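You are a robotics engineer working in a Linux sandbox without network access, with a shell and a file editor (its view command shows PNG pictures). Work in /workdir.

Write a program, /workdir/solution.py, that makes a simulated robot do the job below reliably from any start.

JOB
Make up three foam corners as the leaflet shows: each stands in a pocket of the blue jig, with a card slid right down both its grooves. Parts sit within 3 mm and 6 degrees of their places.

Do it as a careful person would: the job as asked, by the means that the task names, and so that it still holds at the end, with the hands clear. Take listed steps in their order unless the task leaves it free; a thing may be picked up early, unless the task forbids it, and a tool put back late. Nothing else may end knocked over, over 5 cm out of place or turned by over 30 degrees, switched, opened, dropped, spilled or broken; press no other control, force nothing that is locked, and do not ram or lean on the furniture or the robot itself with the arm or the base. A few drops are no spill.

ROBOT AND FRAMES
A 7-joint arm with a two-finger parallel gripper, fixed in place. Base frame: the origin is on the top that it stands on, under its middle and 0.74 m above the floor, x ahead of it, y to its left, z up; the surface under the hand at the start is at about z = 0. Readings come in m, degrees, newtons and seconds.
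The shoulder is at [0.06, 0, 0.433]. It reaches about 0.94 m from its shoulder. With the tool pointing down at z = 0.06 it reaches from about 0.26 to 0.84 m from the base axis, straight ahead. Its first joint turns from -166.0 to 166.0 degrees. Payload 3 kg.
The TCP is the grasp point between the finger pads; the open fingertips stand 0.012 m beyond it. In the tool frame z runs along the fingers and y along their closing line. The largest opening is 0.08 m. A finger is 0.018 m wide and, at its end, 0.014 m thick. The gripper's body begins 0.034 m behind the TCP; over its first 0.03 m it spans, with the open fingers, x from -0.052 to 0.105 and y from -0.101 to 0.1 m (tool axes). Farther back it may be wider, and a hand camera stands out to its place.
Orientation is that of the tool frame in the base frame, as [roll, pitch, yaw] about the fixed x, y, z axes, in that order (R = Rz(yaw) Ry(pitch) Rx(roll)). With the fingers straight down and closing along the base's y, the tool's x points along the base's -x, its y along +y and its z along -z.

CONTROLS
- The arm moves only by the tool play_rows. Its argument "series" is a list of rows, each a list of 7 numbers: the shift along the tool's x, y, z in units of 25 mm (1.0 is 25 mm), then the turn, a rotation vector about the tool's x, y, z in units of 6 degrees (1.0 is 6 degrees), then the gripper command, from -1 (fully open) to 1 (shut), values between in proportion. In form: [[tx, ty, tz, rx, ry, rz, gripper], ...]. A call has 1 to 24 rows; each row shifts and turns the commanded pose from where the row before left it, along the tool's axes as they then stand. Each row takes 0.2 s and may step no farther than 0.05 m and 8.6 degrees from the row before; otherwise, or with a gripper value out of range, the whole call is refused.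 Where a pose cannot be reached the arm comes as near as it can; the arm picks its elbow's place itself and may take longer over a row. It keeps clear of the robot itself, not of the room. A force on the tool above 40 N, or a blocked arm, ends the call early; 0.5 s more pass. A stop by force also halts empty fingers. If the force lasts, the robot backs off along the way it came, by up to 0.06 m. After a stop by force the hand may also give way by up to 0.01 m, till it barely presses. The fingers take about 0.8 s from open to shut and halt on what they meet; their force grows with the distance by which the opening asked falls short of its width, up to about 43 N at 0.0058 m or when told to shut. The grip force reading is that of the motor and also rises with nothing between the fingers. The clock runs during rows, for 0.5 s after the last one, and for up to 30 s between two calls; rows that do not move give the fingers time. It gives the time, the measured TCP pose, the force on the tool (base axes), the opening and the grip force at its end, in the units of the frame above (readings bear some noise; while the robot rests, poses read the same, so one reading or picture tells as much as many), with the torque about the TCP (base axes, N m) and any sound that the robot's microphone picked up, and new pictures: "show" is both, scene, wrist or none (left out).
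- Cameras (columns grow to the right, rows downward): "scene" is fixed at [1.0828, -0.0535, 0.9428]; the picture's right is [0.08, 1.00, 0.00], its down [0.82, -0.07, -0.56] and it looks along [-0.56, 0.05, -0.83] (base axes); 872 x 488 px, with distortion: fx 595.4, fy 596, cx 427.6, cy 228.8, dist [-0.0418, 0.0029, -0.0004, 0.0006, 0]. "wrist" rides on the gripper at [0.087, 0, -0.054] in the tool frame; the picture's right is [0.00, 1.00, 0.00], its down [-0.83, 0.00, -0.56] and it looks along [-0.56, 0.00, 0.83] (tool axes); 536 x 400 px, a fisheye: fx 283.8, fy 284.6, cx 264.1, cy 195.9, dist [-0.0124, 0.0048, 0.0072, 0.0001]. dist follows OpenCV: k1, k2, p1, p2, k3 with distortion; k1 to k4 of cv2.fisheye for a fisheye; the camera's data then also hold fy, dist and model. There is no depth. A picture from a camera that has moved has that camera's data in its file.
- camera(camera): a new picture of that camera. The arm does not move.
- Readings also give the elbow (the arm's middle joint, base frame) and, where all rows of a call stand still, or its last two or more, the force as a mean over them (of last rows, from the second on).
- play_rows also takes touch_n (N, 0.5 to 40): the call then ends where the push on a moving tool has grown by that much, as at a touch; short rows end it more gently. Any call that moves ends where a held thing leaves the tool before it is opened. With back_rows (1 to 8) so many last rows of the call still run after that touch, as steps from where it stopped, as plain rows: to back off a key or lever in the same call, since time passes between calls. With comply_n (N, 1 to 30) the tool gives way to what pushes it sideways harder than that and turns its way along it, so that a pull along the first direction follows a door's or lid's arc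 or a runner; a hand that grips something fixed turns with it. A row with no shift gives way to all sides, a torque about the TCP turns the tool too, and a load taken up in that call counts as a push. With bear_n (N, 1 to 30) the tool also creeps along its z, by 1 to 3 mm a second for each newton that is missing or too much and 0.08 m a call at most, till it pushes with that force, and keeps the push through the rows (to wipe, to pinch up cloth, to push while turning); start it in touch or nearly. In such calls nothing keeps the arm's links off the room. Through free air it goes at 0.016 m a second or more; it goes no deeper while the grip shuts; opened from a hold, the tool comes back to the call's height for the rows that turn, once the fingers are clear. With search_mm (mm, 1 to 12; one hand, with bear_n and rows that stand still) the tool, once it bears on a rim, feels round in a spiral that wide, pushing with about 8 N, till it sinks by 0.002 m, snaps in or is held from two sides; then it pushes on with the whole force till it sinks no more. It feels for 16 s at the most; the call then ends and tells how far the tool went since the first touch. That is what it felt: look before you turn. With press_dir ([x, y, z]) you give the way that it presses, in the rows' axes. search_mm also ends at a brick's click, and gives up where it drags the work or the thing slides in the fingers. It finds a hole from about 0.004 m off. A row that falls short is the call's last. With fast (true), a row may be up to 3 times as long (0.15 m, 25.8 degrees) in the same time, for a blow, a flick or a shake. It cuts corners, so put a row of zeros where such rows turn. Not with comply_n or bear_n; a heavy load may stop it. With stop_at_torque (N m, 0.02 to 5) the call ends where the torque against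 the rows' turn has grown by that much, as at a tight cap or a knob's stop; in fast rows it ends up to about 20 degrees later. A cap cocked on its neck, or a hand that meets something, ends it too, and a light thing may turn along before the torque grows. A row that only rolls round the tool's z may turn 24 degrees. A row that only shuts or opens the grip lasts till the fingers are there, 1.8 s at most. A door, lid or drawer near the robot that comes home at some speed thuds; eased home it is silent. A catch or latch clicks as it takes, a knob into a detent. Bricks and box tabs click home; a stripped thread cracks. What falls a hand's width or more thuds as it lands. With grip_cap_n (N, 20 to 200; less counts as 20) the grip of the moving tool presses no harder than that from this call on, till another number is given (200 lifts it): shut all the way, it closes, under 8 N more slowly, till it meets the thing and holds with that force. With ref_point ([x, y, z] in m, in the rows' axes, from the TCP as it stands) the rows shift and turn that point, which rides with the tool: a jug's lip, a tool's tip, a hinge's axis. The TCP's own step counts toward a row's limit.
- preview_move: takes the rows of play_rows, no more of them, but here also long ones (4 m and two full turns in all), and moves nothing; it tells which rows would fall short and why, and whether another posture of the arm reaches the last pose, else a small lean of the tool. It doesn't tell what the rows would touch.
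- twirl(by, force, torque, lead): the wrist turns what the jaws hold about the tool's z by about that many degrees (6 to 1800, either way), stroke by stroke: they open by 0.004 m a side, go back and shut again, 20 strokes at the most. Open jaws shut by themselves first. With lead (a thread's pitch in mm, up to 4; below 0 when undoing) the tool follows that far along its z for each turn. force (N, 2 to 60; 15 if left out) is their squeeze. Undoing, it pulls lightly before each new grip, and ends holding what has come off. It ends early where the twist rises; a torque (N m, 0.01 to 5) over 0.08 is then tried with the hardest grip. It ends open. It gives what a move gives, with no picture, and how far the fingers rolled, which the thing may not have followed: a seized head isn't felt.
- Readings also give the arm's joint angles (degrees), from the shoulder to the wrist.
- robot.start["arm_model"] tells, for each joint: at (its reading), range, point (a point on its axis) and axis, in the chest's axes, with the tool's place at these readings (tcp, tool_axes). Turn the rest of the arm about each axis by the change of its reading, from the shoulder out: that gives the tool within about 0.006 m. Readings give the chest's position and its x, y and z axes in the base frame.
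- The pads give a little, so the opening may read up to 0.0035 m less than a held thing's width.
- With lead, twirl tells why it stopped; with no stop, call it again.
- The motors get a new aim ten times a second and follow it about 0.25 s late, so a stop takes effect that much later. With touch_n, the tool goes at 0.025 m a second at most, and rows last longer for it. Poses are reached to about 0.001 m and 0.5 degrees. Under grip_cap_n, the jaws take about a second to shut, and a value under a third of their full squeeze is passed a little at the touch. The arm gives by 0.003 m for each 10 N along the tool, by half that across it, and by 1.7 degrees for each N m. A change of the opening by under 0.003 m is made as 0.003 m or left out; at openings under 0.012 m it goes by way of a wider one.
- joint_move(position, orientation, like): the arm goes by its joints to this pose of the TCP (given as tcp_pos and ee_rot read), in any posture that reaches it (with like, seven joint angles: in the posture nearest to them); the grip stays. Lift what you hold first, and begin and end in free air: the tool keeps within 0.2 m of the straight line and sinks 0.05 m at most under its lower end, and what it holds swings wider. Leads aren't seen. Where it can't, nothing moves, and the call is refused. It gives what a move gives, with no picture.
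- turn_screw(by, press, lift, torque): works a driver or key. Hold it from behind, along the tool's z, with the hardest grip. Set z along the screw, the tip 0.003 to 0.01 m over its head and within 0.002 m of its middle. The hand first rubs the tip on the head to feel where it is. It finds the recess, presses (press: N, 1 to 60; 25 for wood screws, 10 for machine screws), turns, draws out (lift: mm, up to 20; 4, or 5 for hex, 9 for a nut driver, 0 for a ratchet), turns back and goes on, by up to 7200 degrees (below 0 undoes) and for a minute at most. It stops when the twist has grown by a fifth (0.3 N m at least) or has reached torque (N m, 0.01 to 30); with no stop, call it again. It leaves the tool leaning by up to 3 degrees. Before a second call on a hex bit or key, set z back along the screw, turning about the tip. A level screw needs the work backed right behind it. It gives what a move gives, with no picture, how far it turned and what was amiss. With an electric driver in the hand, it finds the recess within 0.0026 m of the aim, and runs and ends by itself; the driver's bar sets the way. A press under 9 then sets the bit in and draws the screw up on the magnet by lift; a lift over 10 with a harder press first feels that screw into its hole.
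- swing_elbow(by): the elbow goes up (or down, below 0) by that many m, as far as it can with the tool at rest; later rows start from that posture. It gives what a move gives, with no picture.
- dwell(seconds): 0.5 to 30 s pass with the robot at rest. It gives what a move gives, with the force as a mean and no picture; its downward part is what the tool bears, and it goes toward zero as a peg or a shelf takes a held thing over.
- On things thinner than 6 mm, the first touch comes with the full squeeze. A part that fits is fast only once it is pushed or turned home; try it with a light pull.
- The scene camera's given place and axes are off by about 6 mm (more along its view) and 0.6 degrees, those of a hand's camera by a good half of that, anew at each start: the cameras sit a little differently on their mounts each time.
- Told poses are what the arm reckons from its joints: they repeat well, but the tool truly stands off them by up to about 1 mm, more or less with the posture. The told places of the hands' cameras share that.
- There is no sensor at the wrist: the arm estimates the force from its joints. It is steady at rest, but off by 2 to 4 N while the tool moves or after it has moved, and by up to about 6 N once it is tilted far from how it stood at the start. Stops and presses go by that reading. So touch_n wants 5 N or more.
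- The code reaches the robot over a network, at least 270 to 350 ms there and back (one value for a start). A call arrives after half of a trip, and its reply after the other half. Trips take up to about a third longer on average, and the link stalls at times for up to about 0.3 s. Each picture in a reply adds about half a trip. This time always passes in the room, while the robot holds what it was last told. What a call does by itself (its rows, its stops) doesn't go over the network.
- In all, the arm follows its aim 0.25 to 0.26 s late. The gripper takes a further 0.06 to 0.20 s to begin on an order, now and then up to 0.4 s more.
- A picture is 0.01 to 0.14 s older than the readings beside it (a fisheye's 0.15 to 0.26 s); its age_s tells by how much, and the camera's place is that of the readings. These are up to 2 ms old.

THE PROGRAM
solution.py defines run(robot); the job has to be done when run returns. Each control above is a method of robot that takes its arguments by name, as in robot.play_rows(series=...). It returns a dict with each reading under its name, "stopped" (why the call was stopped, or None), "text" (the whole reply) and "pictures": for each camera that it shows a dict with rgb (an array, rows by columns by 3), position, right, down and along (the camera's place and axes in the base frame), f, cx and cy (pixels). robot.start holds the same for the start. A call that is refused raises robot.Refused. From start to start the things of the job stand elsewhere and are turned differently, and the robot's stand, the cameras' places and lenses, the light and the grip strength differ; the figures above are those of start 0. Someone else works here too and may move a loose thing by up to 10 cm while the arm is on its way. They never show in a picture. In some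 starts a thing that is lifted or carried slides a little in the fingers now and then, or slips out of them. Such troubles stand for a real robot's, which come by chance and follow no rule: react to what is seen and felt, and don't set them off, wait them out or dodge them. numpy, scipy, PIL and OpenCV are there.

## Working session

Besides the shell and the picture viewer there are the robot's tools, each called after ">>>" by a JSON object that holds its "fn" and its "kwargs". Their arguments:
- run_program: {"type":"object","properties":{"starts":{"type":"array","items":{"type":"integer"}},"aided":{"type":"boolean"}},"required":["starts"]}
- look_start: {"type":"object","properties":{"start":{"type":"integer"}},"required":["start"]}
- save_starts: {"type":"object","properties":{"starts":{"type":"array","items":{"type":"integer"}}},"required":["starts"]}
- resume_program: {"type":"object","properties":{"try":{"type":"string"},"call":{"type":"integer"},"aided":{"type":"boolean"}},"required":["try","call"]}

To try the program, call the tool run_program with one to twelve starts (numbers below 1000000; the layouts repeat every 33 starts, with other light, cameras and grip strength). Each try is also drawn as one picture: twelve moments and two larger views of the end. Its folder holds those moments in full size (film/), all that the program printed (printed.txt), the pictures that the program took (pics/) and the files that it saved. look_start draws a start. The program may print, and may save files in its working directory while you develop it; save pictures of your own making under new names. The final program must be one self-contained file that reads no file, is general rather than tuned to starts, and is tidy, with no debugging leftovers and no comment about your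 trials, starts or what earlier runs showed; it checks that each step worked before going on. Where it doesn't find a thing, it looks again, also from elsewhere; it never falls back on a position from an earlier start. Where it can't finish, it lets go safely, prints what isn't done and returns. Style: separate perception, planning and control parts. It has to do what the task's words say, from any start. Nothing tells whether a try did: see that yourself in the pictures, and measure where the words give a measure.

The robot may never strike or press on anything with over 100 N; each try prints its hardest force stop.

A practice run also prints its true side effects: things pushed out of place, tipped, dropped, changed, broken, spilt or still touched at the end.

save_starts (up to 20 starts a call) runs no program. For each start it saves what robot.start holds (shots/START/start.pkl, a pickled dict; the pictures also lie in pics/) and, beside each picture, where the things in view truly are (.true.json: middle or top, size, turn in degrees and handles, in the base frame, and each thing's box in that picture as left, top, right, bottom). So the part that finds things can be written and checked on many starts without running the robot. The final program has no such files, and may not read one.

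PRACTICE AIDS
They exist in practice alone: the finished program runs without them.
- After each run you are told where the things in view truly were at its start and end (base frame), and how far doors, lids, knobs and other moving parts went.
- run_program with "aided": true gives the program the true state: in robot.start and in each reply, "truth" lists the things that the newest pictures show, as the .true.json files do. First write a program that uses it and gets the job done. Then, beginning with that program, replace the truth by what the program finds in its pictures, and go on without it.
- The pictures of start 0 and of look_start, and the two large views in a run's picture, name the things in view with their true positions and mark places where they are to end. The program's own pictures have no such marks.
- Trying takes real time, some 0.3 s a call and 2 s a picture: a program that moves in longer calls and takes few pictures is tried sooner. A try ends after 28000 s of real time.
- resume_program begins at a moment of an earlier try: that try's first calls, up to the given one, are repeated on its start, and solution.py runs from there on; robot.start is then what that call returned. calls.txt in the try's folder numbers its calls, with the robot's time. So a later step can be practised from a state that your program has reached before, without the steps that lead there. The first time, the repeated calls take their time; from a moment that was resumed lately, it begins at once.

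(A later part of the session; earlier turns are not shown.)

```bash
cd /workdir && ls && wc -l src/*.py && cat src/a_head.py src/b_view.py
```

```text
dev
pics
runs
shots
solution.py
src
start0
tmp
  220 src/a_head.py
  226 src/b_view.py
  260 src/c_find.py
  220 src/d_plan.py
  103 src/e_control.py
  137 src/f_scout.py
  271 src/g_job.py
 1437 total
"""Make up three foam corners: stand each in a pocket of the jig and slide a card down both grooves.

The file has five parts: the shapes of the things, perception, planning, control, and the job's steps.
Lengths are in metres, angles in degrees, and a pose is a 4 x 4 matrix in the base frame.
"""
import contextlib
import itertools

import cv2
import numpy as np
from scipy.optimize import least_squares
from scipy.spatial.transform import Rotation

MM = 0.001
UP = np.array([0.0, 0.0, 1.0])


class Trouble(Exception):
    """A step of the job could not be done."""


# ======================================================================================
# Poses and shapes
# ======================================================================================

def turn(axis, degrees):
    return Rotation.from_rotvec(np.radians(degrees) * np.asarray(axis, float)).as_matrix()


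def make_pose(position=(0, 0, 0), axes=np.eye(3)):
    pose = np.eye(4)
    pose[:3, :3], pose[:3, 3] = axes, position
    return pose


def level_pose(x, y, z, yaw=0.0):
    return make_pose((x, y, z), turn(UP, yaw))


def inverse(pose):
    return make_pose(-pose[:3, :3].T @ pose[:3, 3], pose[:3, :3].T)


def transform(pose, points):
    return np.asarray(points) @ pose[:3, :3].T + pose[:3, 3]


def shifted(pose, offset):
    return make_pose(pose[:3, 3] + offset, pose[:3, :3])


def step_pose(step):
    """The pose of a step [x, y, z, rotation vector in degrees]."""
    return make_pose(step[:3], Rotation.from_rotvec(step[3:], degrees=True).as_matrix())


def step_between(first, second):
    """The step, in the axes of the first pose, that leads to the second."""
    change = inverse(first) @ second
    return np.r_[change[:3, 3], Rotation.from_matrix(change[:3, :3]).as_rotvec(degrees=True)]


def apart(first, second):
    """Distance and angle between two poses."""
    step = step_between(first, second)
    return np.linalg.norm(step[:3]), np.linalg.norm(step[3:])


def yaw_of(pose):
    return np.degrees(np.arctan2(pose[1, 0] - pose[0, 1], pose[0, 0] + pose[1, 1]))


def angle_between(first, second):
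    return np.degrees(np.arctan2(np.linalg.norm(np.cross(first, second)), np.dot(first, second)))


def unit(vectors):
    return vectors / np.linalg.norm(vectors, axis=-1, keepdims=True)


def prism(outline, low, high):
    """An upright convex prism from measures in millimetres, its outline made anticlockwise."""
    outline = np.array(outline, float) * MM
    following = np.roll(outline, -1, axis=0)
    if np.sum(outline[:, 0] * following[:, 1] - outline[:, 1] * following[:, 0]) < 0:
        outline = outline[::-1]
    return outline, low * MM, high * MM


def box(x0, x1, y0, y1, z0, z1):
    return prism([(x0, y0), (x1, y0), (x1, y1), (x0, y1)], z0, z1)


class Solid:
    """A rigid shape made of prisms, with points along its outer edges and over its faces."""

    def __init__(self, prisms, colours=None, edge_gap=3 * MM, skin_gap=8 * MM):
        self.prisms = prisms
        self.hulls = [self._planes(*p) for p in prisms]
        self.corners = np.array([[*xy, z] for outline, *levels in prisms for xy in outline for z in levels])
        self.middle = (self.corners.min(axis=0) + self.corners.max(axis=0)) / 2
        self.edge_points, self.edge_ways, self.edge_faces = self._edges(np.broadcast_to(edge_gap, len(prisms)))
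        self.skin, self.skin_normals, owners = self._skin(skin_gap)
        self.skin_colours = np.array(colours or [""] * len(prisms))[owners]

    @staticmethod
    def _planes(outline, low, high):
        sides = np.roll(outline, -1, axis=0) - outline
        normals = unit(np.c_[sides[:, 1], -sides[:, 0], np.zeros(len(sides))])
        return np.vstack([normals, UP, -UP]), np.r_[(normals[:, :2] * outline).sum(axis=1), high, -low]

    def _edges(self, gaps):
        found = []
        for (outline, low, high), (normals, _), gap in zip(self.prisms, self.hulls, gaps):
            for i, (a, b) in enumerate(zip(outline, np.roll(outline, -1, axis=0))):
                for start, end, other in (([*a, high], [*b, high], UP), ([*a, low], [*b, low], -UP),
                                          ([*a, low], [*a, high], normals[(i - 1) % len(outline)])):
                    span = np.subtract(end, start)
                    count = max(1, round(np.linalg.norm(span) / gap))
                    found += [(start + span * (k + 0.5) / count, unit(span), normals[i], other)
                              for k in range(count)]
        points, ways, first, second = (np.array(column) for column in zip(*found))
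        free = np.ones(len(points), bool)
        for one, other in ((first, second), (second, first)):
            free &= self.distance(points + 0.3 * MM * one - 0.1 * MM * other) > 0
        return points[free], ways[free], np.stack([first, second], axis=1)[free]

    def _skin(self, gap):
        def spread(length):
            count = max(1, round(length / gap))
            return (np.arange(count) + 0.5) / count * length

        found = []
        for owner, ((outline, low, high), (normals, limits)) in enumerate(zip(self.prisms, self.hulls)):
            for a, b, normal in zip(outline, np.roll(outline, -1, axis=0), normals):
                found += [([*(a + unit(b - a) * s), low + h], normal, owner)
                          for s in spread(np.linalg.norm(b - a)) for h in spread(high - low)]
            axes = np.array([unit(outline[1] - outline[0]), -normals[0, :2]])
            flat = outline @ axes.T
            for offset in itertools.product(*(spread(size) for size in np.ptp(flat, axis=0))):
                xy = (flat.min(axis=0) + offset) @ axes
                if np.all(normals[:-2, :2] @ xy < limits[:-2]):
                    found += [([*xy, high], UP, owner), ([*xy, low], -UP, owner)]
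        points, normals, owners = (np.array(column) for column in zip(*found))
        free = self.distance(points + 0.3 * MM * normals) > 0
        return points[free], normals[free], owners[free]

    def distance(self, points):
        """How far points lie outside the shape (below 0 inside)."""
        return np.min([(points @ normals.T - limits).max(axis=1) for normals, limits in self.hulls], axis=0)

    def hides(self, points, eye, margin=-0.05 * MM):
        """Which points the shape, grown by the margin, hides from the eye."""
        hidden = np.zeros(len(points), bool)
        sight = eye - points
        for normals, limits in self.hulls:
            rate = sight @ normals.T
            rate[np.abs(rate) < 1e-12] = 1e-12
            crossing = (limits + margin - points @ normals.T) / rate
            enter = np.where(rate < 0, crossing, 0).max(axis=1)
            leave = np.where(rate > 0, crossing, 1).min(axis=1)
            hidden |= np.maximum(enter, 0) < np.minimum(leave, 1)
        return hidden


def foam_shape():
    """Origin under the middle; wall 0 runs along x at +y, wall 1 along y at -x."""
    def from_apex(outline, low, high):
        return prism([(u - 45, 45 - v) for u, v in outline], low, high)

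    def block(u0, u1, v0, v1, low, high):
        return from_apex([(u0, v0), (u1, v0), (u1, v1), (u0, v1)], low, high)

    wall_and_lip = [(0, 90, 0, 20, 0, 100), (84, 90, 20, 24.8, 18, 92), (76, 90, 24.8, 29.5, 18, 92)]
    prisms = [block(*b) for b in wall_and_lip] + [block(*b[2:4], *b[:2], *b[4:]) for b in wall_and_lip]
    prisms += [block(20, 30, 20, 30, 18, 92), block(24.8, 36, 24.8, 36, 18, 92),
               from_apex([(0, 0), (90, 0), (90, 29.5), (29.5, 90), (0, 90)], 0, 18)]
    return Solid(prisms, ["white"] * len(prisms))


def jig_shape():
    prisms = [box(-172.5, 172.5, -60, 60, 0, 14)]
    along, across = unit(np.array([1.0, 1.0])), unit(np.array([1.0, -1.0]))
    for x in (-113, 0, 113):
        bar = [np.array([x, 0]) + along * a + across * b
               for a, b in ((-30.5, 27.4), (30.5, 27.4), (30.5, 34.4), (-30.5, 34.4))]
        prisms += [box(x - 50.7, x - 43.7, -44.3, 42.7, 14, 30), box(x - 42.7, x + 44.3, 43.7, 50.7, 14, 30),
                   prism(bar, 14, 26)]
    return Solid(prisms, ["blue"] + ["wood"] * 9, edge_gap=4 * MM)


def stand_shape():
    prisms = [box(-85, 85, -85, 85, 0, 6)]
    for x, y in itertools.product((-42, 42), (-55, 0, 55)):
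        prisms += [box(x - 19, x + 19, y + side * 1.4, y + side * 6.4, 6, 24) for side in (-1, 1)]
    return Solid(prisms, ["wood"] * len(prisms), edge_gap=[3 * MM] + [12 * MM] * (len(prisms) - 1))


def finger_shape(side):
    """One finger in the tool's frame, with the jaws shut."""
    return Solid([box(-9, 9, 0, side * 14, -10, 12), box(-10, 10, side * 4, side * 20, -20, -10),
                  box(-11, 11, side * 8, side * 27, -36, -20)], edge_gap=5 * MM)


FOAM = foam_shape()
JIG = jig_shape()
STAND = stand_shape()
CARD = Solid([box(-25.5, 25.5, -1, 1, 0, 82)], ["kraft"])
FINGERS = {side: finger_shape(side) for side in (-1, 1)}
PALM = Solid([box(-21, 21, -101, 101, -60, -34), box(-32, 32, -103, 103, -125, -60)], edge_gap=8 * MM)
HAND_FITTINGS = Solid([box(-52, -20, -20, 20, -95, -50), box(72, 116, -20, 20, -90, -42),
                       box(30, 75, -10, 10, -112, -62), box(-55, 55, -55, 55, -270, -125)], edge_gap=8 * MM)

FOAM_HEIGHT, CARD_HEIGHT, CARD_WIDTH = 100 * MM, 82 * MM, 51 * MM
WALL = 20 * MM
CARD_TIP, CARD_SHOULDER, CARD_HEEL = np.array([[25.5, 0, 3.5], [25.5, 0, 82], [-25.5, 0, 82]]) * MM
POCKETS = [level_pose((x + 3.1) * MM, -3.1 * MM, 14 * MM) for x in (-113, 0, 113)]
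GROOVES = [level_pose(12 * MM, 22.6 * MM, 18 * MM), level_pose(-22.6 * MM, -12 * MM, 18 * MM, 90)]
SLOTS = [level_pose(x * MM, y * MM, 6 * MM) for x, y in itertools.product((-42, 42), (-55, 0, 55))]


# ======================================================================================
# Perception
# ======================================================================================

def ramp(values, low, high):
    return np.clip((values - low) / (high - low), 0, 1)


def colour_cast(rgb):
    """The camera's tint: the logarithms of red, green and blue over green, where things are about grey."""
    levels = np.log(np.asarray(rgb, np.float32)[::3, ::3].reshape(-1, 3) + 4)
    tints = (levels - levels[:, 1:2])[(levels[:, 1] > np.log(50)) & (levels.max(axis=1) < np.log(250))]
    grey = (np.abs(tints[:, 0] - tints[:, 2] - 0.08) < 0.25) & (np.abs(tints.sum(axis=1) + 0.04) < 0.13)
    return np.median(tints[grey], axis=0) if grey.sum() > 20 else np.zeros(3, np.float32)


def camera_pose(picture):
    axes = np.array([picture["right"], picture["down"], picture["along"]], float).T
    return make_pose(picture["position"], Rotation.from_matrix(axes).as_matrix())


class View:
    """One picture with its camera: where that is told to be, and where it is with its mount's error."""

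    def __init__(self, picture, cast, told, mount_error=None, tool=None, opening=0.0):
        self.cast, self.told, self.calibrated = cast, told, mount_error is not None
        self.pose = told @ mount_error if self.calibrated else told
        self.focal = np.array([picture["f"], picture.get("fy", picture["f"])])
        self.centre = np.array([picture["cx"], picture["cy"]])
        self.dist = np.r_[picture.get("dist", []), np.zeros(5)]
        self.fisheye = picture.get("model") == "fisheye"
        self.image = cv2.GaussianBlur(np.asarray(picture["rgb"], np.float32), (0, 0), 0.7)
        self.tool = tool
        self.hand = [] if tool is None else hand_parts(tool, opening)
        self._colours = self._edge_maps = None

    @property
    def eye(self):
        return self.pose[:3, 3]

    def project(self, points, pose=None):
        """Pixels of points, for the camera's own pose or another."""
        pose = self.pose if pose is None else pose
        local = (points - pose[:3, 3]) @ pose[:3, :3]
        flat, depth, k = local[..., :2], local[..., 2], self.dist
        if self.fisheye:
            radius = np.linalg.norm(flat, axis=-1) + 1e-12
            angle = np.minimum(np.arctan2(radius, depth), 1.5)
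            a2 = angle ** 2
            flat = flat * (angle * (1 + a2 * (k[0] + a2 * (k[1] + a2 * (k[2] + a2 * k[3])))) / radius)[..., None]
        else:
            x, y = np.moveaxis(np.clip(flat / np.maximum(depth, 1e-6)[..., None], -1.3, 1.3), -1, 0)
            r2 = x * x + y * y
            scale = 1 + r2 * (k[0] + r2 * (k[1] + r2 * k[4]))
            flat = np.stack([x * scale + 2 * k[2] * x * y + k[3] * (r2 + 2 * x * x),
                             y * scale + 2 * k[3] * x * y + k[2] * (r2 + 2 * y * y)], axis=-1)
        return flat * self.focal + self.centre

    def frames(self, pixels, border=5):
        size = np.array(self.image.shape[1::-1])
        inside = np.all((pixels > border) & (pixels < size - 1 - border), axis=-1)
        if self.fisheye:
            inside &= np.linalg.norm(pixels - self.centre, axis=-1) < 1.05 * self.focal[0]
        return inside

    def sees(self, points, others=()):
        """Which points are in the picture and hidden neither by the hand nor by the other things."""
        seen = self.frames(self.project(points))
        for things, margin in ((self.hand, 2 * MM), (others, 0.3 * MM)):
            for solid, pose in things:
                back = inverse(pose)
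                seen[seen] = ~solid.hides(transform(back, points[seen]), transform(back, self.eye), margin)
        return seen

    def sample(self, image, pixels, method=cv2.INTER_LINEAR):
        grid = np.atleast_2d(pixels[..., 0]).astype(np.float32), np.atleast_2d(pixels[..., 1]).astype(np.float32)
        if not grid[0].size:
            return np.zeros(pixels.shape[:-1] + image.shape[2:], np.float32)
        return cv2.remap(image, *grid, method).reshape(pixels.shape[:-1] + image.shape[2:])

    def colour(self, name):
        """A map, from 0 to 1, of how much each pixel looks like that material."""
        if self._colours is None:
            red, green, blue = np.moveaxis(np.log(self.image + 4) - self.cast, -1, 0)
            warmth, greenness = red - blue, green - red
            wood = ramp(warmth, 0.1, 0.22) * ramp(-greenness, -0.05, 0.0)
            white = (ramp(-np.abs(warmth + 0.04), -0.28, -0.18) * ramp(-greenness, -0.13, -0.07)
                     * ramp(green, np.log(30), np.log(55)))
            self._colours = {"blue": ramp(blue - green, 0.12, 0.24) * ramp(-warmth, 0.25, 0.4),
                             "wood": wood, "kraft": wood * ramp(warmth, 0.5, 0.7), "white": white,
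                             "table": ramp(greenness, 0.06, 0.11) * ramp(green - blue, -0.08, -0.02)}
        return self._colours[name]

    def edge_maps(self):
        """For eight directions, how clearly each pixel lies on an edge that crosses that direction."""
        if self._edge_maps is None:
            dx, dy = (cv2.Sobel(self.image, cv2.CV_32F, *order, scale=1 / 8) for order in ((1, 0), (0, 1)))
            maps = []
            for angle in np.arange(8) * np.pi / 8:
                c, s = float(np.cos(angle)), float(np.sin(angle))
                across, along = np.linalg.norm(c * dx + s * dy, axis=2), np.linalg.norm(c * dy - s * dx, axis=2)
                strength = np.maximum(across - 1.2 * along - 0.7, 0)
                maps.append(cv2.GaussianBlur(strength / (strength + 6), (0, 0), 1.0))
            self._edge_maps = np.array(maps)
        return self._edge_maps

    def nearest_edges(self, pixels, normals, span):
        """Offset along the normal, and strength, of the likeliest edge within the span of each pixel."""
        steps = np.arange(-span - 1, span + 1.01, 0.5)
        line = pixels[:, None] + steps[:, None] * normals[:, None]
        sideways = (normals[:, ::-1] * [-1, 1])[:, None]
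        profile = sum(self.sample(self.image, line + k * sideways, cv2.INTER_CUBIC) for k in (-1.2, 0, 1.2)) / 3
        slope = np.linalg.norm(profile[:, 2:] - profile[:, :-2], axis=2)
        before, at, after = slope[:, :-2], slope[:, 1:-1], slope[:, 2:]
        merit = np.where((at >= before) & (at > after), np.sqrt(at) * np.exp(-(steps[2:-2] / span) ** 2), 0)
        best = np.arange(len(pixels)), merit.argmax(axis=1)
        bend = np.minimum(before[best] - 2 * at[best] + after[best], -1e-6)
        offsets = steps[2:-2][best[1]] + np.clip(0.25 * (before[best] - after[best]) / bend, -0.5, 0.5)
        return offsets, np.where(merit[best] > 0, at[best], 0)


def hand_parts(tool, opening):
    return [(PALM, tool)] + [(finger, tool @ make_pose((0, side * opening / 2, 0))) for side, finger in FINGERS.items()]


def visible_edges(view, solid, pose, others=()):
    """Edge points of a thing that the view shows (in the thing's frame), their pixels and normals."""
    eye = transform(inverse(pose), view.eye)
    facing = np.einsum("nij,nj->ni", solid.edge_faces, unit(eye - solid.edge_points)) > 0
    keep = facing.sum(axis=1) == 1 if solid is CARD else facing.any(axis=1)
    keep[keep] = ~solid.hides(solid.edge_points[keep], eye)
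    keep[keep] = view.sees(transform(pose, solid.edge_points[keep]), others)
    points = solid.edge_points[keep]
    pixels = view.project(transform(pose, points))
    tangents = view.project(transform(pose, points + MM * solid.edge_ways[keep])) - pixels
    scale = view.focal[0] * MM / np.linalg.norm(points - eye, axis=1)
    long = np.linalg.norm(tangents, axis=1) > 0.2 * scale
    return points[long], pixels[long], unit(tangents[long])[:, ::-1] * [-1, 1]


def edge_support(view, solid, pose, others=()):
    """The share of a thing's visible edges that the picture bears out, and how many points that rests on."""
    _, pixels, normals = visible_edges(view, solid, pose, others)
    offsets, strengths = view.nearest_edges(pixels, normals, 2.0)
    return np.sum((np.abs(offsets) < 1.0) & (strengths > 3)) / max(len(pixels), 1), len(pixels)


def colour_support(view, solid, pose, others=()):
    """The share of a thing's visible faces that have the right colour, and how many points that rests on."""
    eye = transform(inverse(pose), view.eye)
    keep = np.sum(solid.skin_normals * unit(eye - solid.skin), axis=1) > 0.15
    keep[keep] = ~solid.hides(solid.skin[keep], eye)
    keep[keep] = view.sees(transform(pose, solid.skin[keep]), others)
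    pixels, names = view.project(transform(pose, solid.skin[keep])), solid.skin_colours[keep]
    total = sum(view.sample(view.colour(name), pixels[names == name]).sum() for name in set(names))
    return total / max(len(names), 1), len(names)


def fit_edges(views, solid, guess, doubt, others=(), spans=(4, 3, 2, 2), mount_doubt=None, prior=None):
    """Fit a thing's pose, and if asked the camera's mount error, to the edges in some views.

    The doubt is how far the pose may lie from the prior (or the guess): six figures, in the thing's axes.
    """
    prior = guess if prior is None else prior
    doubts = np.r_[doubt, [] if mount_doubt is None else mount_doubt]
    mount = step_between(views[0].told, views[0].pose)
    values = np.r_[step_between(prior, guess), [] if mount_doubt is None else mount] / doubts

    def unpack(scaled):
        full = scaled * doubts
        return prior @ step_pose(full[:6]), step_pose(full[6:] if len(full) > 6 else mount)

    for span in spans:
        pose, error = unpack(values)
        matches = []
        for view in views:
            if mount_doubt is not None:
                view.pose = view.told @ error
            points, pixels, normals = visible_edges(view, solid, pose, others)
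            offsets, strengths = view.nearest_edges(pixels, normals, span)
            weights = ramp(strengths, 2, 14)
            matches.append((view, points, pixels + offsets[:, None] * normals, normals, weights))

        def misses(scaled):
            pose, error = unpack(scaled)
            return np.concatenate([
                ((view.project(transform(pose, points), view.pose if mount_doubt is None else view.told @ error)
                  - targets) * normals).sum(axis=1) for view, points, targets, normals, _ in matches])

        trust = np.concatenate([match[4] for match in matches])
        base = misses(values)
        slopes = np.array([(misses(values + 1e-3 * e) - base) / 1e-3 for e in np.eye(len(values))]).T
        change = np.zeros(len(values))
        for _ in range(6):
            weights = 0.3 * trust / (1 + ((base + slopes @ change) / (span / 4)) ** 2)
            change = -np.linalg.solve((slopes.T * weights) @ slopes + np.eye(len(values)),
                                      slopes.T @ (weights * base) + values)
        values = values + change
    return unpack(values)


def search_nearby(view, solid, guess, ranges, others=(), pivot=np.eye(4), count=3):
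    """The best few poses on a grid round a guess. Ranges: {axis of the pivot frame, 0 to 5: (extent, step)}."""
    points, _, normals = visible_edges(view, solid, guess, others)
    if len(points) < 10:
        return [guess]
    every = max(1, len(points) // 200)
    points = transform(inverse(pivot), points[::every])
    bins = np.round(np.arctan2(normals[::every, 1], normals[::every, 0]) * 8 / np.pi).astype(int) % 8
    ticks = [np.arange(-round(e / s), round(e / s) + 1) * s for e, s in (ranges.get(i, (0, 1)) for i in range(6))]
    steps = np.array(list(itertools.product(*ticks)), float)
    maps, scores = view.edge_maps(), []
    for part in np.array_split(steps, len(steps) // 500 + 1):
        turned = Rotation.from_rotvec(part[:, 3:], degrees=True).as_matrix() @ points.T
        pixels = view.project(transform(guess @ pivot, turned.transpose(0, 2, 1) + part[:, None, :3]))
        columns, rows = (np.clip(np.round(pixels[..., i]).astype(int), 0, maps.shape[2 - i] - 1) for i in (0, 1))
        scores.append(maps[bins, rows, columns].mean(axis=1))
    scores, grain = np.concatenate(scores), np.array([ranges.get(i, (0, 1))[1] for i in range(6)])
    best = []
    while len(best) < count and scores.max() > 0:
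        step = steps[scores.argmax()]
        best.append(guess @ pivot @ step_pose(step) @ inverse(pivot))
        scores[np.all(np.abs(steps - step) < 2.5 * grain, axis=1)] = 0
    return best or [guess]
```

```bash
cd /workdir && cat src/c_find.py
```

```text
def doubts(across, height, lean, yaw):
    """Six figures of doubt about a pose, from millimetres and degrees."""
    return np.array([across * MM, across * MM, height * MM, lean, lean, yaw])


class Kind:
    """How a kind of thing is looked for: by the outline of its main face, of one colour, at one height."""

    def __init__(self, solid, colour, outline, level, foot, yaws, lean):
        self.solid, self.colour, self.outline = solid, colour, np.array(outline) * MM
        self.level, self.foot, self.yaws, self.lean = level * MM, foot * MM, yaws, lean


def rectangle(length, width):
    return [(-length / 2, -width / 2), (length / 2, -width / 2), (length / 2, width / 2), (-length / 2, width / 2)]


FOAMS = Kind(FOAM, "white", [(-45, -45), (-25, -45), (-25, 25), (45, 25), (45, 45), (-45, 45)],
             105, 5, range(0, 360, 6), 3.0)
JIGS = Kind(JIG, "blue", rectangle(345, 120), 14, 0, range(0, 180, 3), 0.1)
STANDS = Kind(STAND, "wood", rectangle(170, 170), 6, 0, range(0, 90, 4), 0.1)
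WORKSPACE = np.array([[-0.25, -0.85], [1.1, 0.85]])


def plan_pixels(view, level, area, cell):
    """The pixels of a grid on a level plane, and which of them the picture covers."""
    xs, ys = (np.arange(area[0][i], area[1][i], cell) for i in (0, 1))
    pixels = view.project(np.dstack([*np.meshgrid(xs, ys), np.full((len(ys), len(xs)), level)]))
    return pixels, view.frames(pixels, 2)


def outline_candidates(view, kind, area, count):
    """Poses where the kind's colour fills its outline and an edge runs round it, the best first."""
    cell = 3 * MM
    half = int(np.linalg.norm(kind.outline, axis=1).max() / cell) + 6
    pixels, covered = plan_pixels(view, kind.level, area, cell)
    colour = np.pad(view.sample(view.colour(kind.colour), pixels) * covered, half).astype(np.float32)
    flat = view.sample(view.image, pixels)
    dx, dy = (np.pad(cv2.Sobel(flat, cv2.CV_32F, *order, scale=1 / 8) * covered[..., None],
                     ((half, half), (half, half), (0, 0))) for order in ((1, 0), (0, 1)))
    xx, xy, yy = (dx * dx).sum(axis=2), (dx * dy).sum(axis=2), (dy * dy).sum(axis=2)
    best, turns = np.zeros(covered.shape, np.float32), np.zeros(covered.shape)

    def mean_under(image, mask):
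        return cv2.matchTemplate(image, (mask / mask.sum()).astype(np.float32), cv2.TM_CCORR)

    for yaw in kind.yaws:
        corners = np.round((kind.outline @ turn(UP, yaw)[:2, :2].T / cell + half) * 16).astype(np.int32)
        inside, *lines = np.zeros((3, 2 * half + 1, 2 * half + 1), np.uint8)
        cv2.fillPoly(inside, [corners], 1, shift=4)
        for i, (a, b) in enumerate(zip(corners, np.roll(corners, -1, axis=0))):
            cv2.line(lines[i % 2], a.tolist(), b.tolist(), 1, shift=4)
        c, s = float(np.cos(np.radians(yaw))), float(np.sin(np.radians(yaw)))
        slopes = [np.sqrt(np.abs(a * a * xx + 2 * a * b * xy + b * b * yy)) for a, b in ((-s, c), (c, s))]
        edges = 0
        for line, across, along in zip(lines, slopes, slopes[::-1]):
            strength = np.maximum(across - 1.2 * along - 1, 0)
            edges = edges + mean_under(cv2.GaussianBlur(strength / (strength + 5), (0, 0), 0.8), line) / 2
        filled = mean_under(colour, cv2.erode(inside, np.ones((3, 3), np.uint8)))
        if kind.solid is not FOAM:
            edges = edges + 0.4 * (filled - mean_under(colour, cv2.dilate(inside, np.ones((9, 9), np.uint8)) - inside))
        score = edges * ramp(filled, 0.1, 0.7)
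        turns[score > best] = yaw
        best = np.maximum(best, score)
    found = []
    while len(found) < count and best.max() > 0.1:
        row, column = np.unravel_index(best.argmax(), best.shape)
        found.append(level_pose(area[0][0] + column * cell, area[0][1] + row * cell, kind.foot, turns[row, column]))
        cv2.circle(best, (int(column), int(row)), 8, 0, -1)
    return found


def likeness(view, solid, pose, others=()):
    """From 0 to 1: how well the picture shows that thing at that pose."""
    edges, count = edge_support(view, solid, pose, others)
    colours = colour_support(view, solid, pose, others)[0]
    return edges * ramp(colours, 0.3, 0.7) * ramp(count / len(solid.edge_points), 0.03, 0.14)


def stands_on_table(view, solid, pose):
    """Whether table or board shows round a thing's foot."""
    radius = np.abs(solid.corners[:, :2]).max(axis=0) * 1.15 + 20 * MM
    angles = np.radians(np.arange(0, 360, 10))
    ring = np.clip(np.c_[np.cos(angles), np.sin(angles)] * 1.3, -1, 1) * radius
    points = transform(pose, np.c_[ring, np.zeros(len(ring))])
    pixels = view.project(points[view.sees(points, [(solid, pose)])])
    return np.sum(view.sample(view.colour("table") + view.colour("wood"), pixels)) > max(0.25 * len(pixels), 3)


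def locate(view, solid, guess, doubt, others=(), ranges=None, pivot=np.eye(4)):
    """A thing's pose near a guess, and its likeness there."""
    starts = [guess] + (search_nearby(view, solid, guess, ranges, others, pivot) if ranges else [])
    fits = [fit_edges([view], solid, start, doubt, others, prior=guess)[0] for start in starts]
    merits = [likeness(view, solid, pose, others) for pose in fits]
    return fits[int(np.argmax(merits))], max(merits)


def slide_ranges(across, yaw, step=1.5):
    return {0: (across * MM, step * MM), 1: (across * MM, step * MM), 5: (yaw, step * 1.3)}


def cards_in(stand, slots):
    return [(CARD, stand @ SLOTS[i]) for i in slots]


def cards_show(view, stand, slots, others=()):
    """From 0 to 1: how much kraft shows where the cards in these slots of a stand would be."""
    cards = cards_in(stand, slots)
    shares, counts = np.array([colour_support(view, *card, [*others, (STAND, stand), *cards[:i], *cards[i + 1:]])
                               for i, card in enumerate(cards)]).T
    return ramp((shares @ counts + 8) / (counts.sum() + 10), -0.1, 0.75)


def find_things(view, kind, area=WORKSPACE, others=(), tries=6, slots=()):
    """Things of a kind that stand upright within an area: (pose, likeness), the best first."""
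    height_doubt = 2.0 if view.calibrated else 8.0
    doubt = doubts(10, height_doubt, max(kind.lean, height_doubt / 8), 6)
    found = []
    for candidate in outline_candidates(view, kind, area, tries):
        if kind is FOAMS and any(apart(candidate, pose)[0] < 0.06 and merit > 0.7 for pose, merit in found):
            continue
        for yaw in {JIG: (0, 180), STAND: (0, 90)}.get(kind.solid, (0,)):
            guess = candidate @ level_pose(0, 0, 0, yaw)
            if stands_on_table(view, kind.solid, guess):
                pose, merit = locate(view, kind.solid, guess, doubt, [*others, *cards_in(guess, slots)],
                                     slide_ranges(9, 6, 2.2))
                found.append((pose, merit * (cards_show(view, pose, slots, others) if slots else 1)))
    distinct = []
    for pose, merit in sorted(found, key=lambda item: -item[1]):
        better = [(kind.solid, other) for other, _ in distinct]
        if gap([(kind.solid, pose)], [*better, *others]) > -8 * MM:
            distinct.append((pose, likeness(view, FOAM, pose, [*others, *better]) if kind is FOAMS else merit))
    return sorted(distinct, key=lambda item: -item[1])


def table_beyond(view, stand, way):
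    """How far the table shows free from the middle of the stand in a direction."""
    lengths, sideways = np.arange(0.1, 0.32, 0.005), np.cross(UP, way)
    points = np.array([stand[:3, 3] + np.outer(lengths, way) + side * sideways for side in (-0.03, 0, 0.03)])
    seen = view.sees(points.reshape(-1, 3), [(STAND, stand), *cards_in(stand, range(len(SLOTS)))])
    table = (view.sample(view.colour("table"), view.project(points)) - 0.4) * seen.reshape(3, -1)
    return lengths[np.cumsum(table.sum(axis=0)).argmax()]


def fit_held_corner(view, foam):
    """A held corner's pose, wherever it has slid between the pads; None if it doesn't show."""
    for across, swing, step in ((10, 12, 1.5), (22, 40, 2.5)):
        ranges = {0: (across * MM, step * MM), 2: (across * MM, step * MM), 4: (swing, step)}
        pose, merit = locate(view, FOAM, foam, doubts(across / 2, across / 2, swing / 4, 2), (), ranges,
                             inverse(foam) @ view.tool)
        if merit > 0.65:
            break
    return pose if merit > 0.4 else None


def strip_along(view, start, end, before):
    """The picture, free of its tint, on a strip from before one point to another: half a pixel a sample."""
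    first, last = view.project(np.array([start, end]))
    way = unit(last - first)
    along, across = np.arange(-before, np.linalg.norm(last - first), 0.5), np.arange(-14, 14.1, 0.5)
    pixels = first + along[:, None, None] * way + across[None, :, None] * way[::-1] * [1, -1]
    return view.sample(view.image, pixels) / np.exp(view.cast), pixels


def line_start(ridge, pixels, least):
    """The pixel where a thin line begins that runs on to the strip's end; None if there is no such line."""
    column = np.maximum(ridge[len(ridge) // 2:], 0).mean(axis=0).argmax()
    if not 8 <= column < ridge.shape[1] - 8:
        return None
    strength = ridge[:, column - 4:column + 5].max(axis=1)
    present = strength > least
    row = int((np.cumsum(~present) - np.cumsum(present)).argmax())
    if present[row:].mean() < 0.6 or not 8 <= row < len(ridge) - 30:
        return None
    rising = np.clip(strength[row - 8:row + 8] / np.median(strength[row + 6:row + 24]), 0, 1)
    weights = np.maximum(ridge[row + 4:row + 40, column - 8:column + 9], 0).sum(axis=0)
    middle = weights @ pixels[row + 7, column - 8:column + 9] / weights.sum()
    return middle + (0.5 - rising.sum()) * (pixels[1, 0] - pixels[0, 0])


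def card_tip(view, card):
    """The pixel of the near low corner of a card in the fingers, which is seen edge on."""
    strip, pixels = strip_along(view, *transform(card, [CARD_TIP, (CARD_TIP + CARD_SHOULDER) / 2]), 40)
    brown = strip[..., 0] - strip[..., 2]
    beside = np.maximum(np.roll(brown, 13, axis=1), np.roll(brown, -13, axis=1))
    return line_start(brown - np.maximum(beside, 0), pixels, 9)


def card_heel(view, card):
    """The pixel of the far top corner of a card in the fingers."""
    strip, pixels = strip_along(view, *transform(card, [CARD_HEEL, CARD_SHOULDER]), 14)
    levels = np.log(strip + 8)
    contrasts = [levels - np.roll(levels, shift, axis=1) for shift in (-11, 11)]
    ridge = np.minimum(*(np.linalg.norm(contrast, axis=2) for contrast in contrasts))
    brown_or_dark = (levels[..., 0] > levels[..., 2] + 0.1) | (np.maximum(*contrasts).max(axis=2) < -0.25)
    ridge = np.minimum(ridge, 0.8) * brown_or_dark * (np.sum(contrasts[0] * contrasts[1], axis=2) > 0)
    return line_start(ridge, pixels, 0.2)


def fit_held_card(view, card):
    """A held card's pose, shifted so that its corners lie where the picture shows them; None if it doesn't show."""
    tip, heel = card_tip(view, card), card_heel(view, card)
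    if tip is None:
        return None

    def misses(shift):
        shown = view.project(transform(card, np.array([CARD_TIP, CARD_HEEL]) + shift * MM))
        return np.r_[(shown[0] - tip) / 0.4, [] if heel is None else [shown[1, 1] - heel[1]], shift / [3, 3, 5]]

    return card @ make_pose(least_squares(misses, np.zeros(3)).x * MM)


def card_stands_proud(view, foam, groove):
    """How far the card in a groove stands above its place; None if no card shows there."""
    heights = np.arange(30, 170) * MM
    points = np.array([[[x * MM, MM, z] for z in heights] for x in (-8, -4, 0, 4, 8)])
    pixels = view.project(transform(foam @ GROOVES[groove], points))
    kraft = (view.sample(view.colour("kraft"), pixels) * view.frames(pixels)).mean(axis=0) - 0.5
    if kraft[(heights > 0.06) & (heights < 0.075)].mean() < 0.2:
        return None
    return heights[np.cumsum(kraft).argmax()] - CARD_HEIGHT


class Eyes:
    """Takes pictures and knows how the hand's camera sits."""

    def __init__(self, arm, start):
        wrist, scene = start["pictures"]["wrist"], start["pictures"]["scene"]
        self.arm = arm
        self.mount, self.mount_error = inverse(arm.tool) @ camera_pose(wrist), None
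        rows, columns = wrist["rgb"].shape[:2]
        self.wrist_cast = colour_cast(wrist["rgb"][int(0.92 * rows):, columns // 3:2 * columns // 3])
        self.scene_cast = colour_cast(scene["rgb"])

    def wrist(self):
        picture = self.arm.picture("wrist")
        tool = make_pose(self.arm.tool[:3, 3], camera_pose(picture)[:3, :3] @ self.mount[:3, :3].T)
        return View(picture, self.wrist_cast, tool @ self.mount, self.mount_error, tool, self.arm.opening)

    def scene(self):
        picture = self.arm.picture("scene")
        return View(picture, self.scene_cast, camera_pose(picture), tool=self.arm.tool, opening=self.arm.opening)

    def calibrate(self, views, sightings):
        """Fit the mount's error to views of the jig from several sides; gives the jig's pose."""
        mount_doubt, jig_doubt = doubts(5, 8, 0.5, 0.5), doubts(20, 0.3, 0.1, 5)
        level = level_pose(*sightings[0][:2, 3], 0, yaw_of(sightings[0]))

        def misses(values):
            error, jig = step_pose(values[:6] * mount_doubt), level @ step_pose(values[6:] * jig_doubt)
            return np.concatenate([step_between(jig, view.told @ error @ inverse(view.pose) @ seen)
                                   / doubts(0.7, 1, 0.5, 0.3) for view, seen in zip(views, sightings)] + [values])

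        values = least_squares(misses, np.zeros(12), loss="soft_l1").x
        for view in views:
            view.pose = view.told @ step_pose(values[:6] * mount_doubt)
        jig, self.mount_error = fit_edges(views, JIG, level @ step_pose(values[6:] * jig_doubt), jig_doubt,
                                          mount_doubt=mount_doubt, prior=level)
        return jig
```

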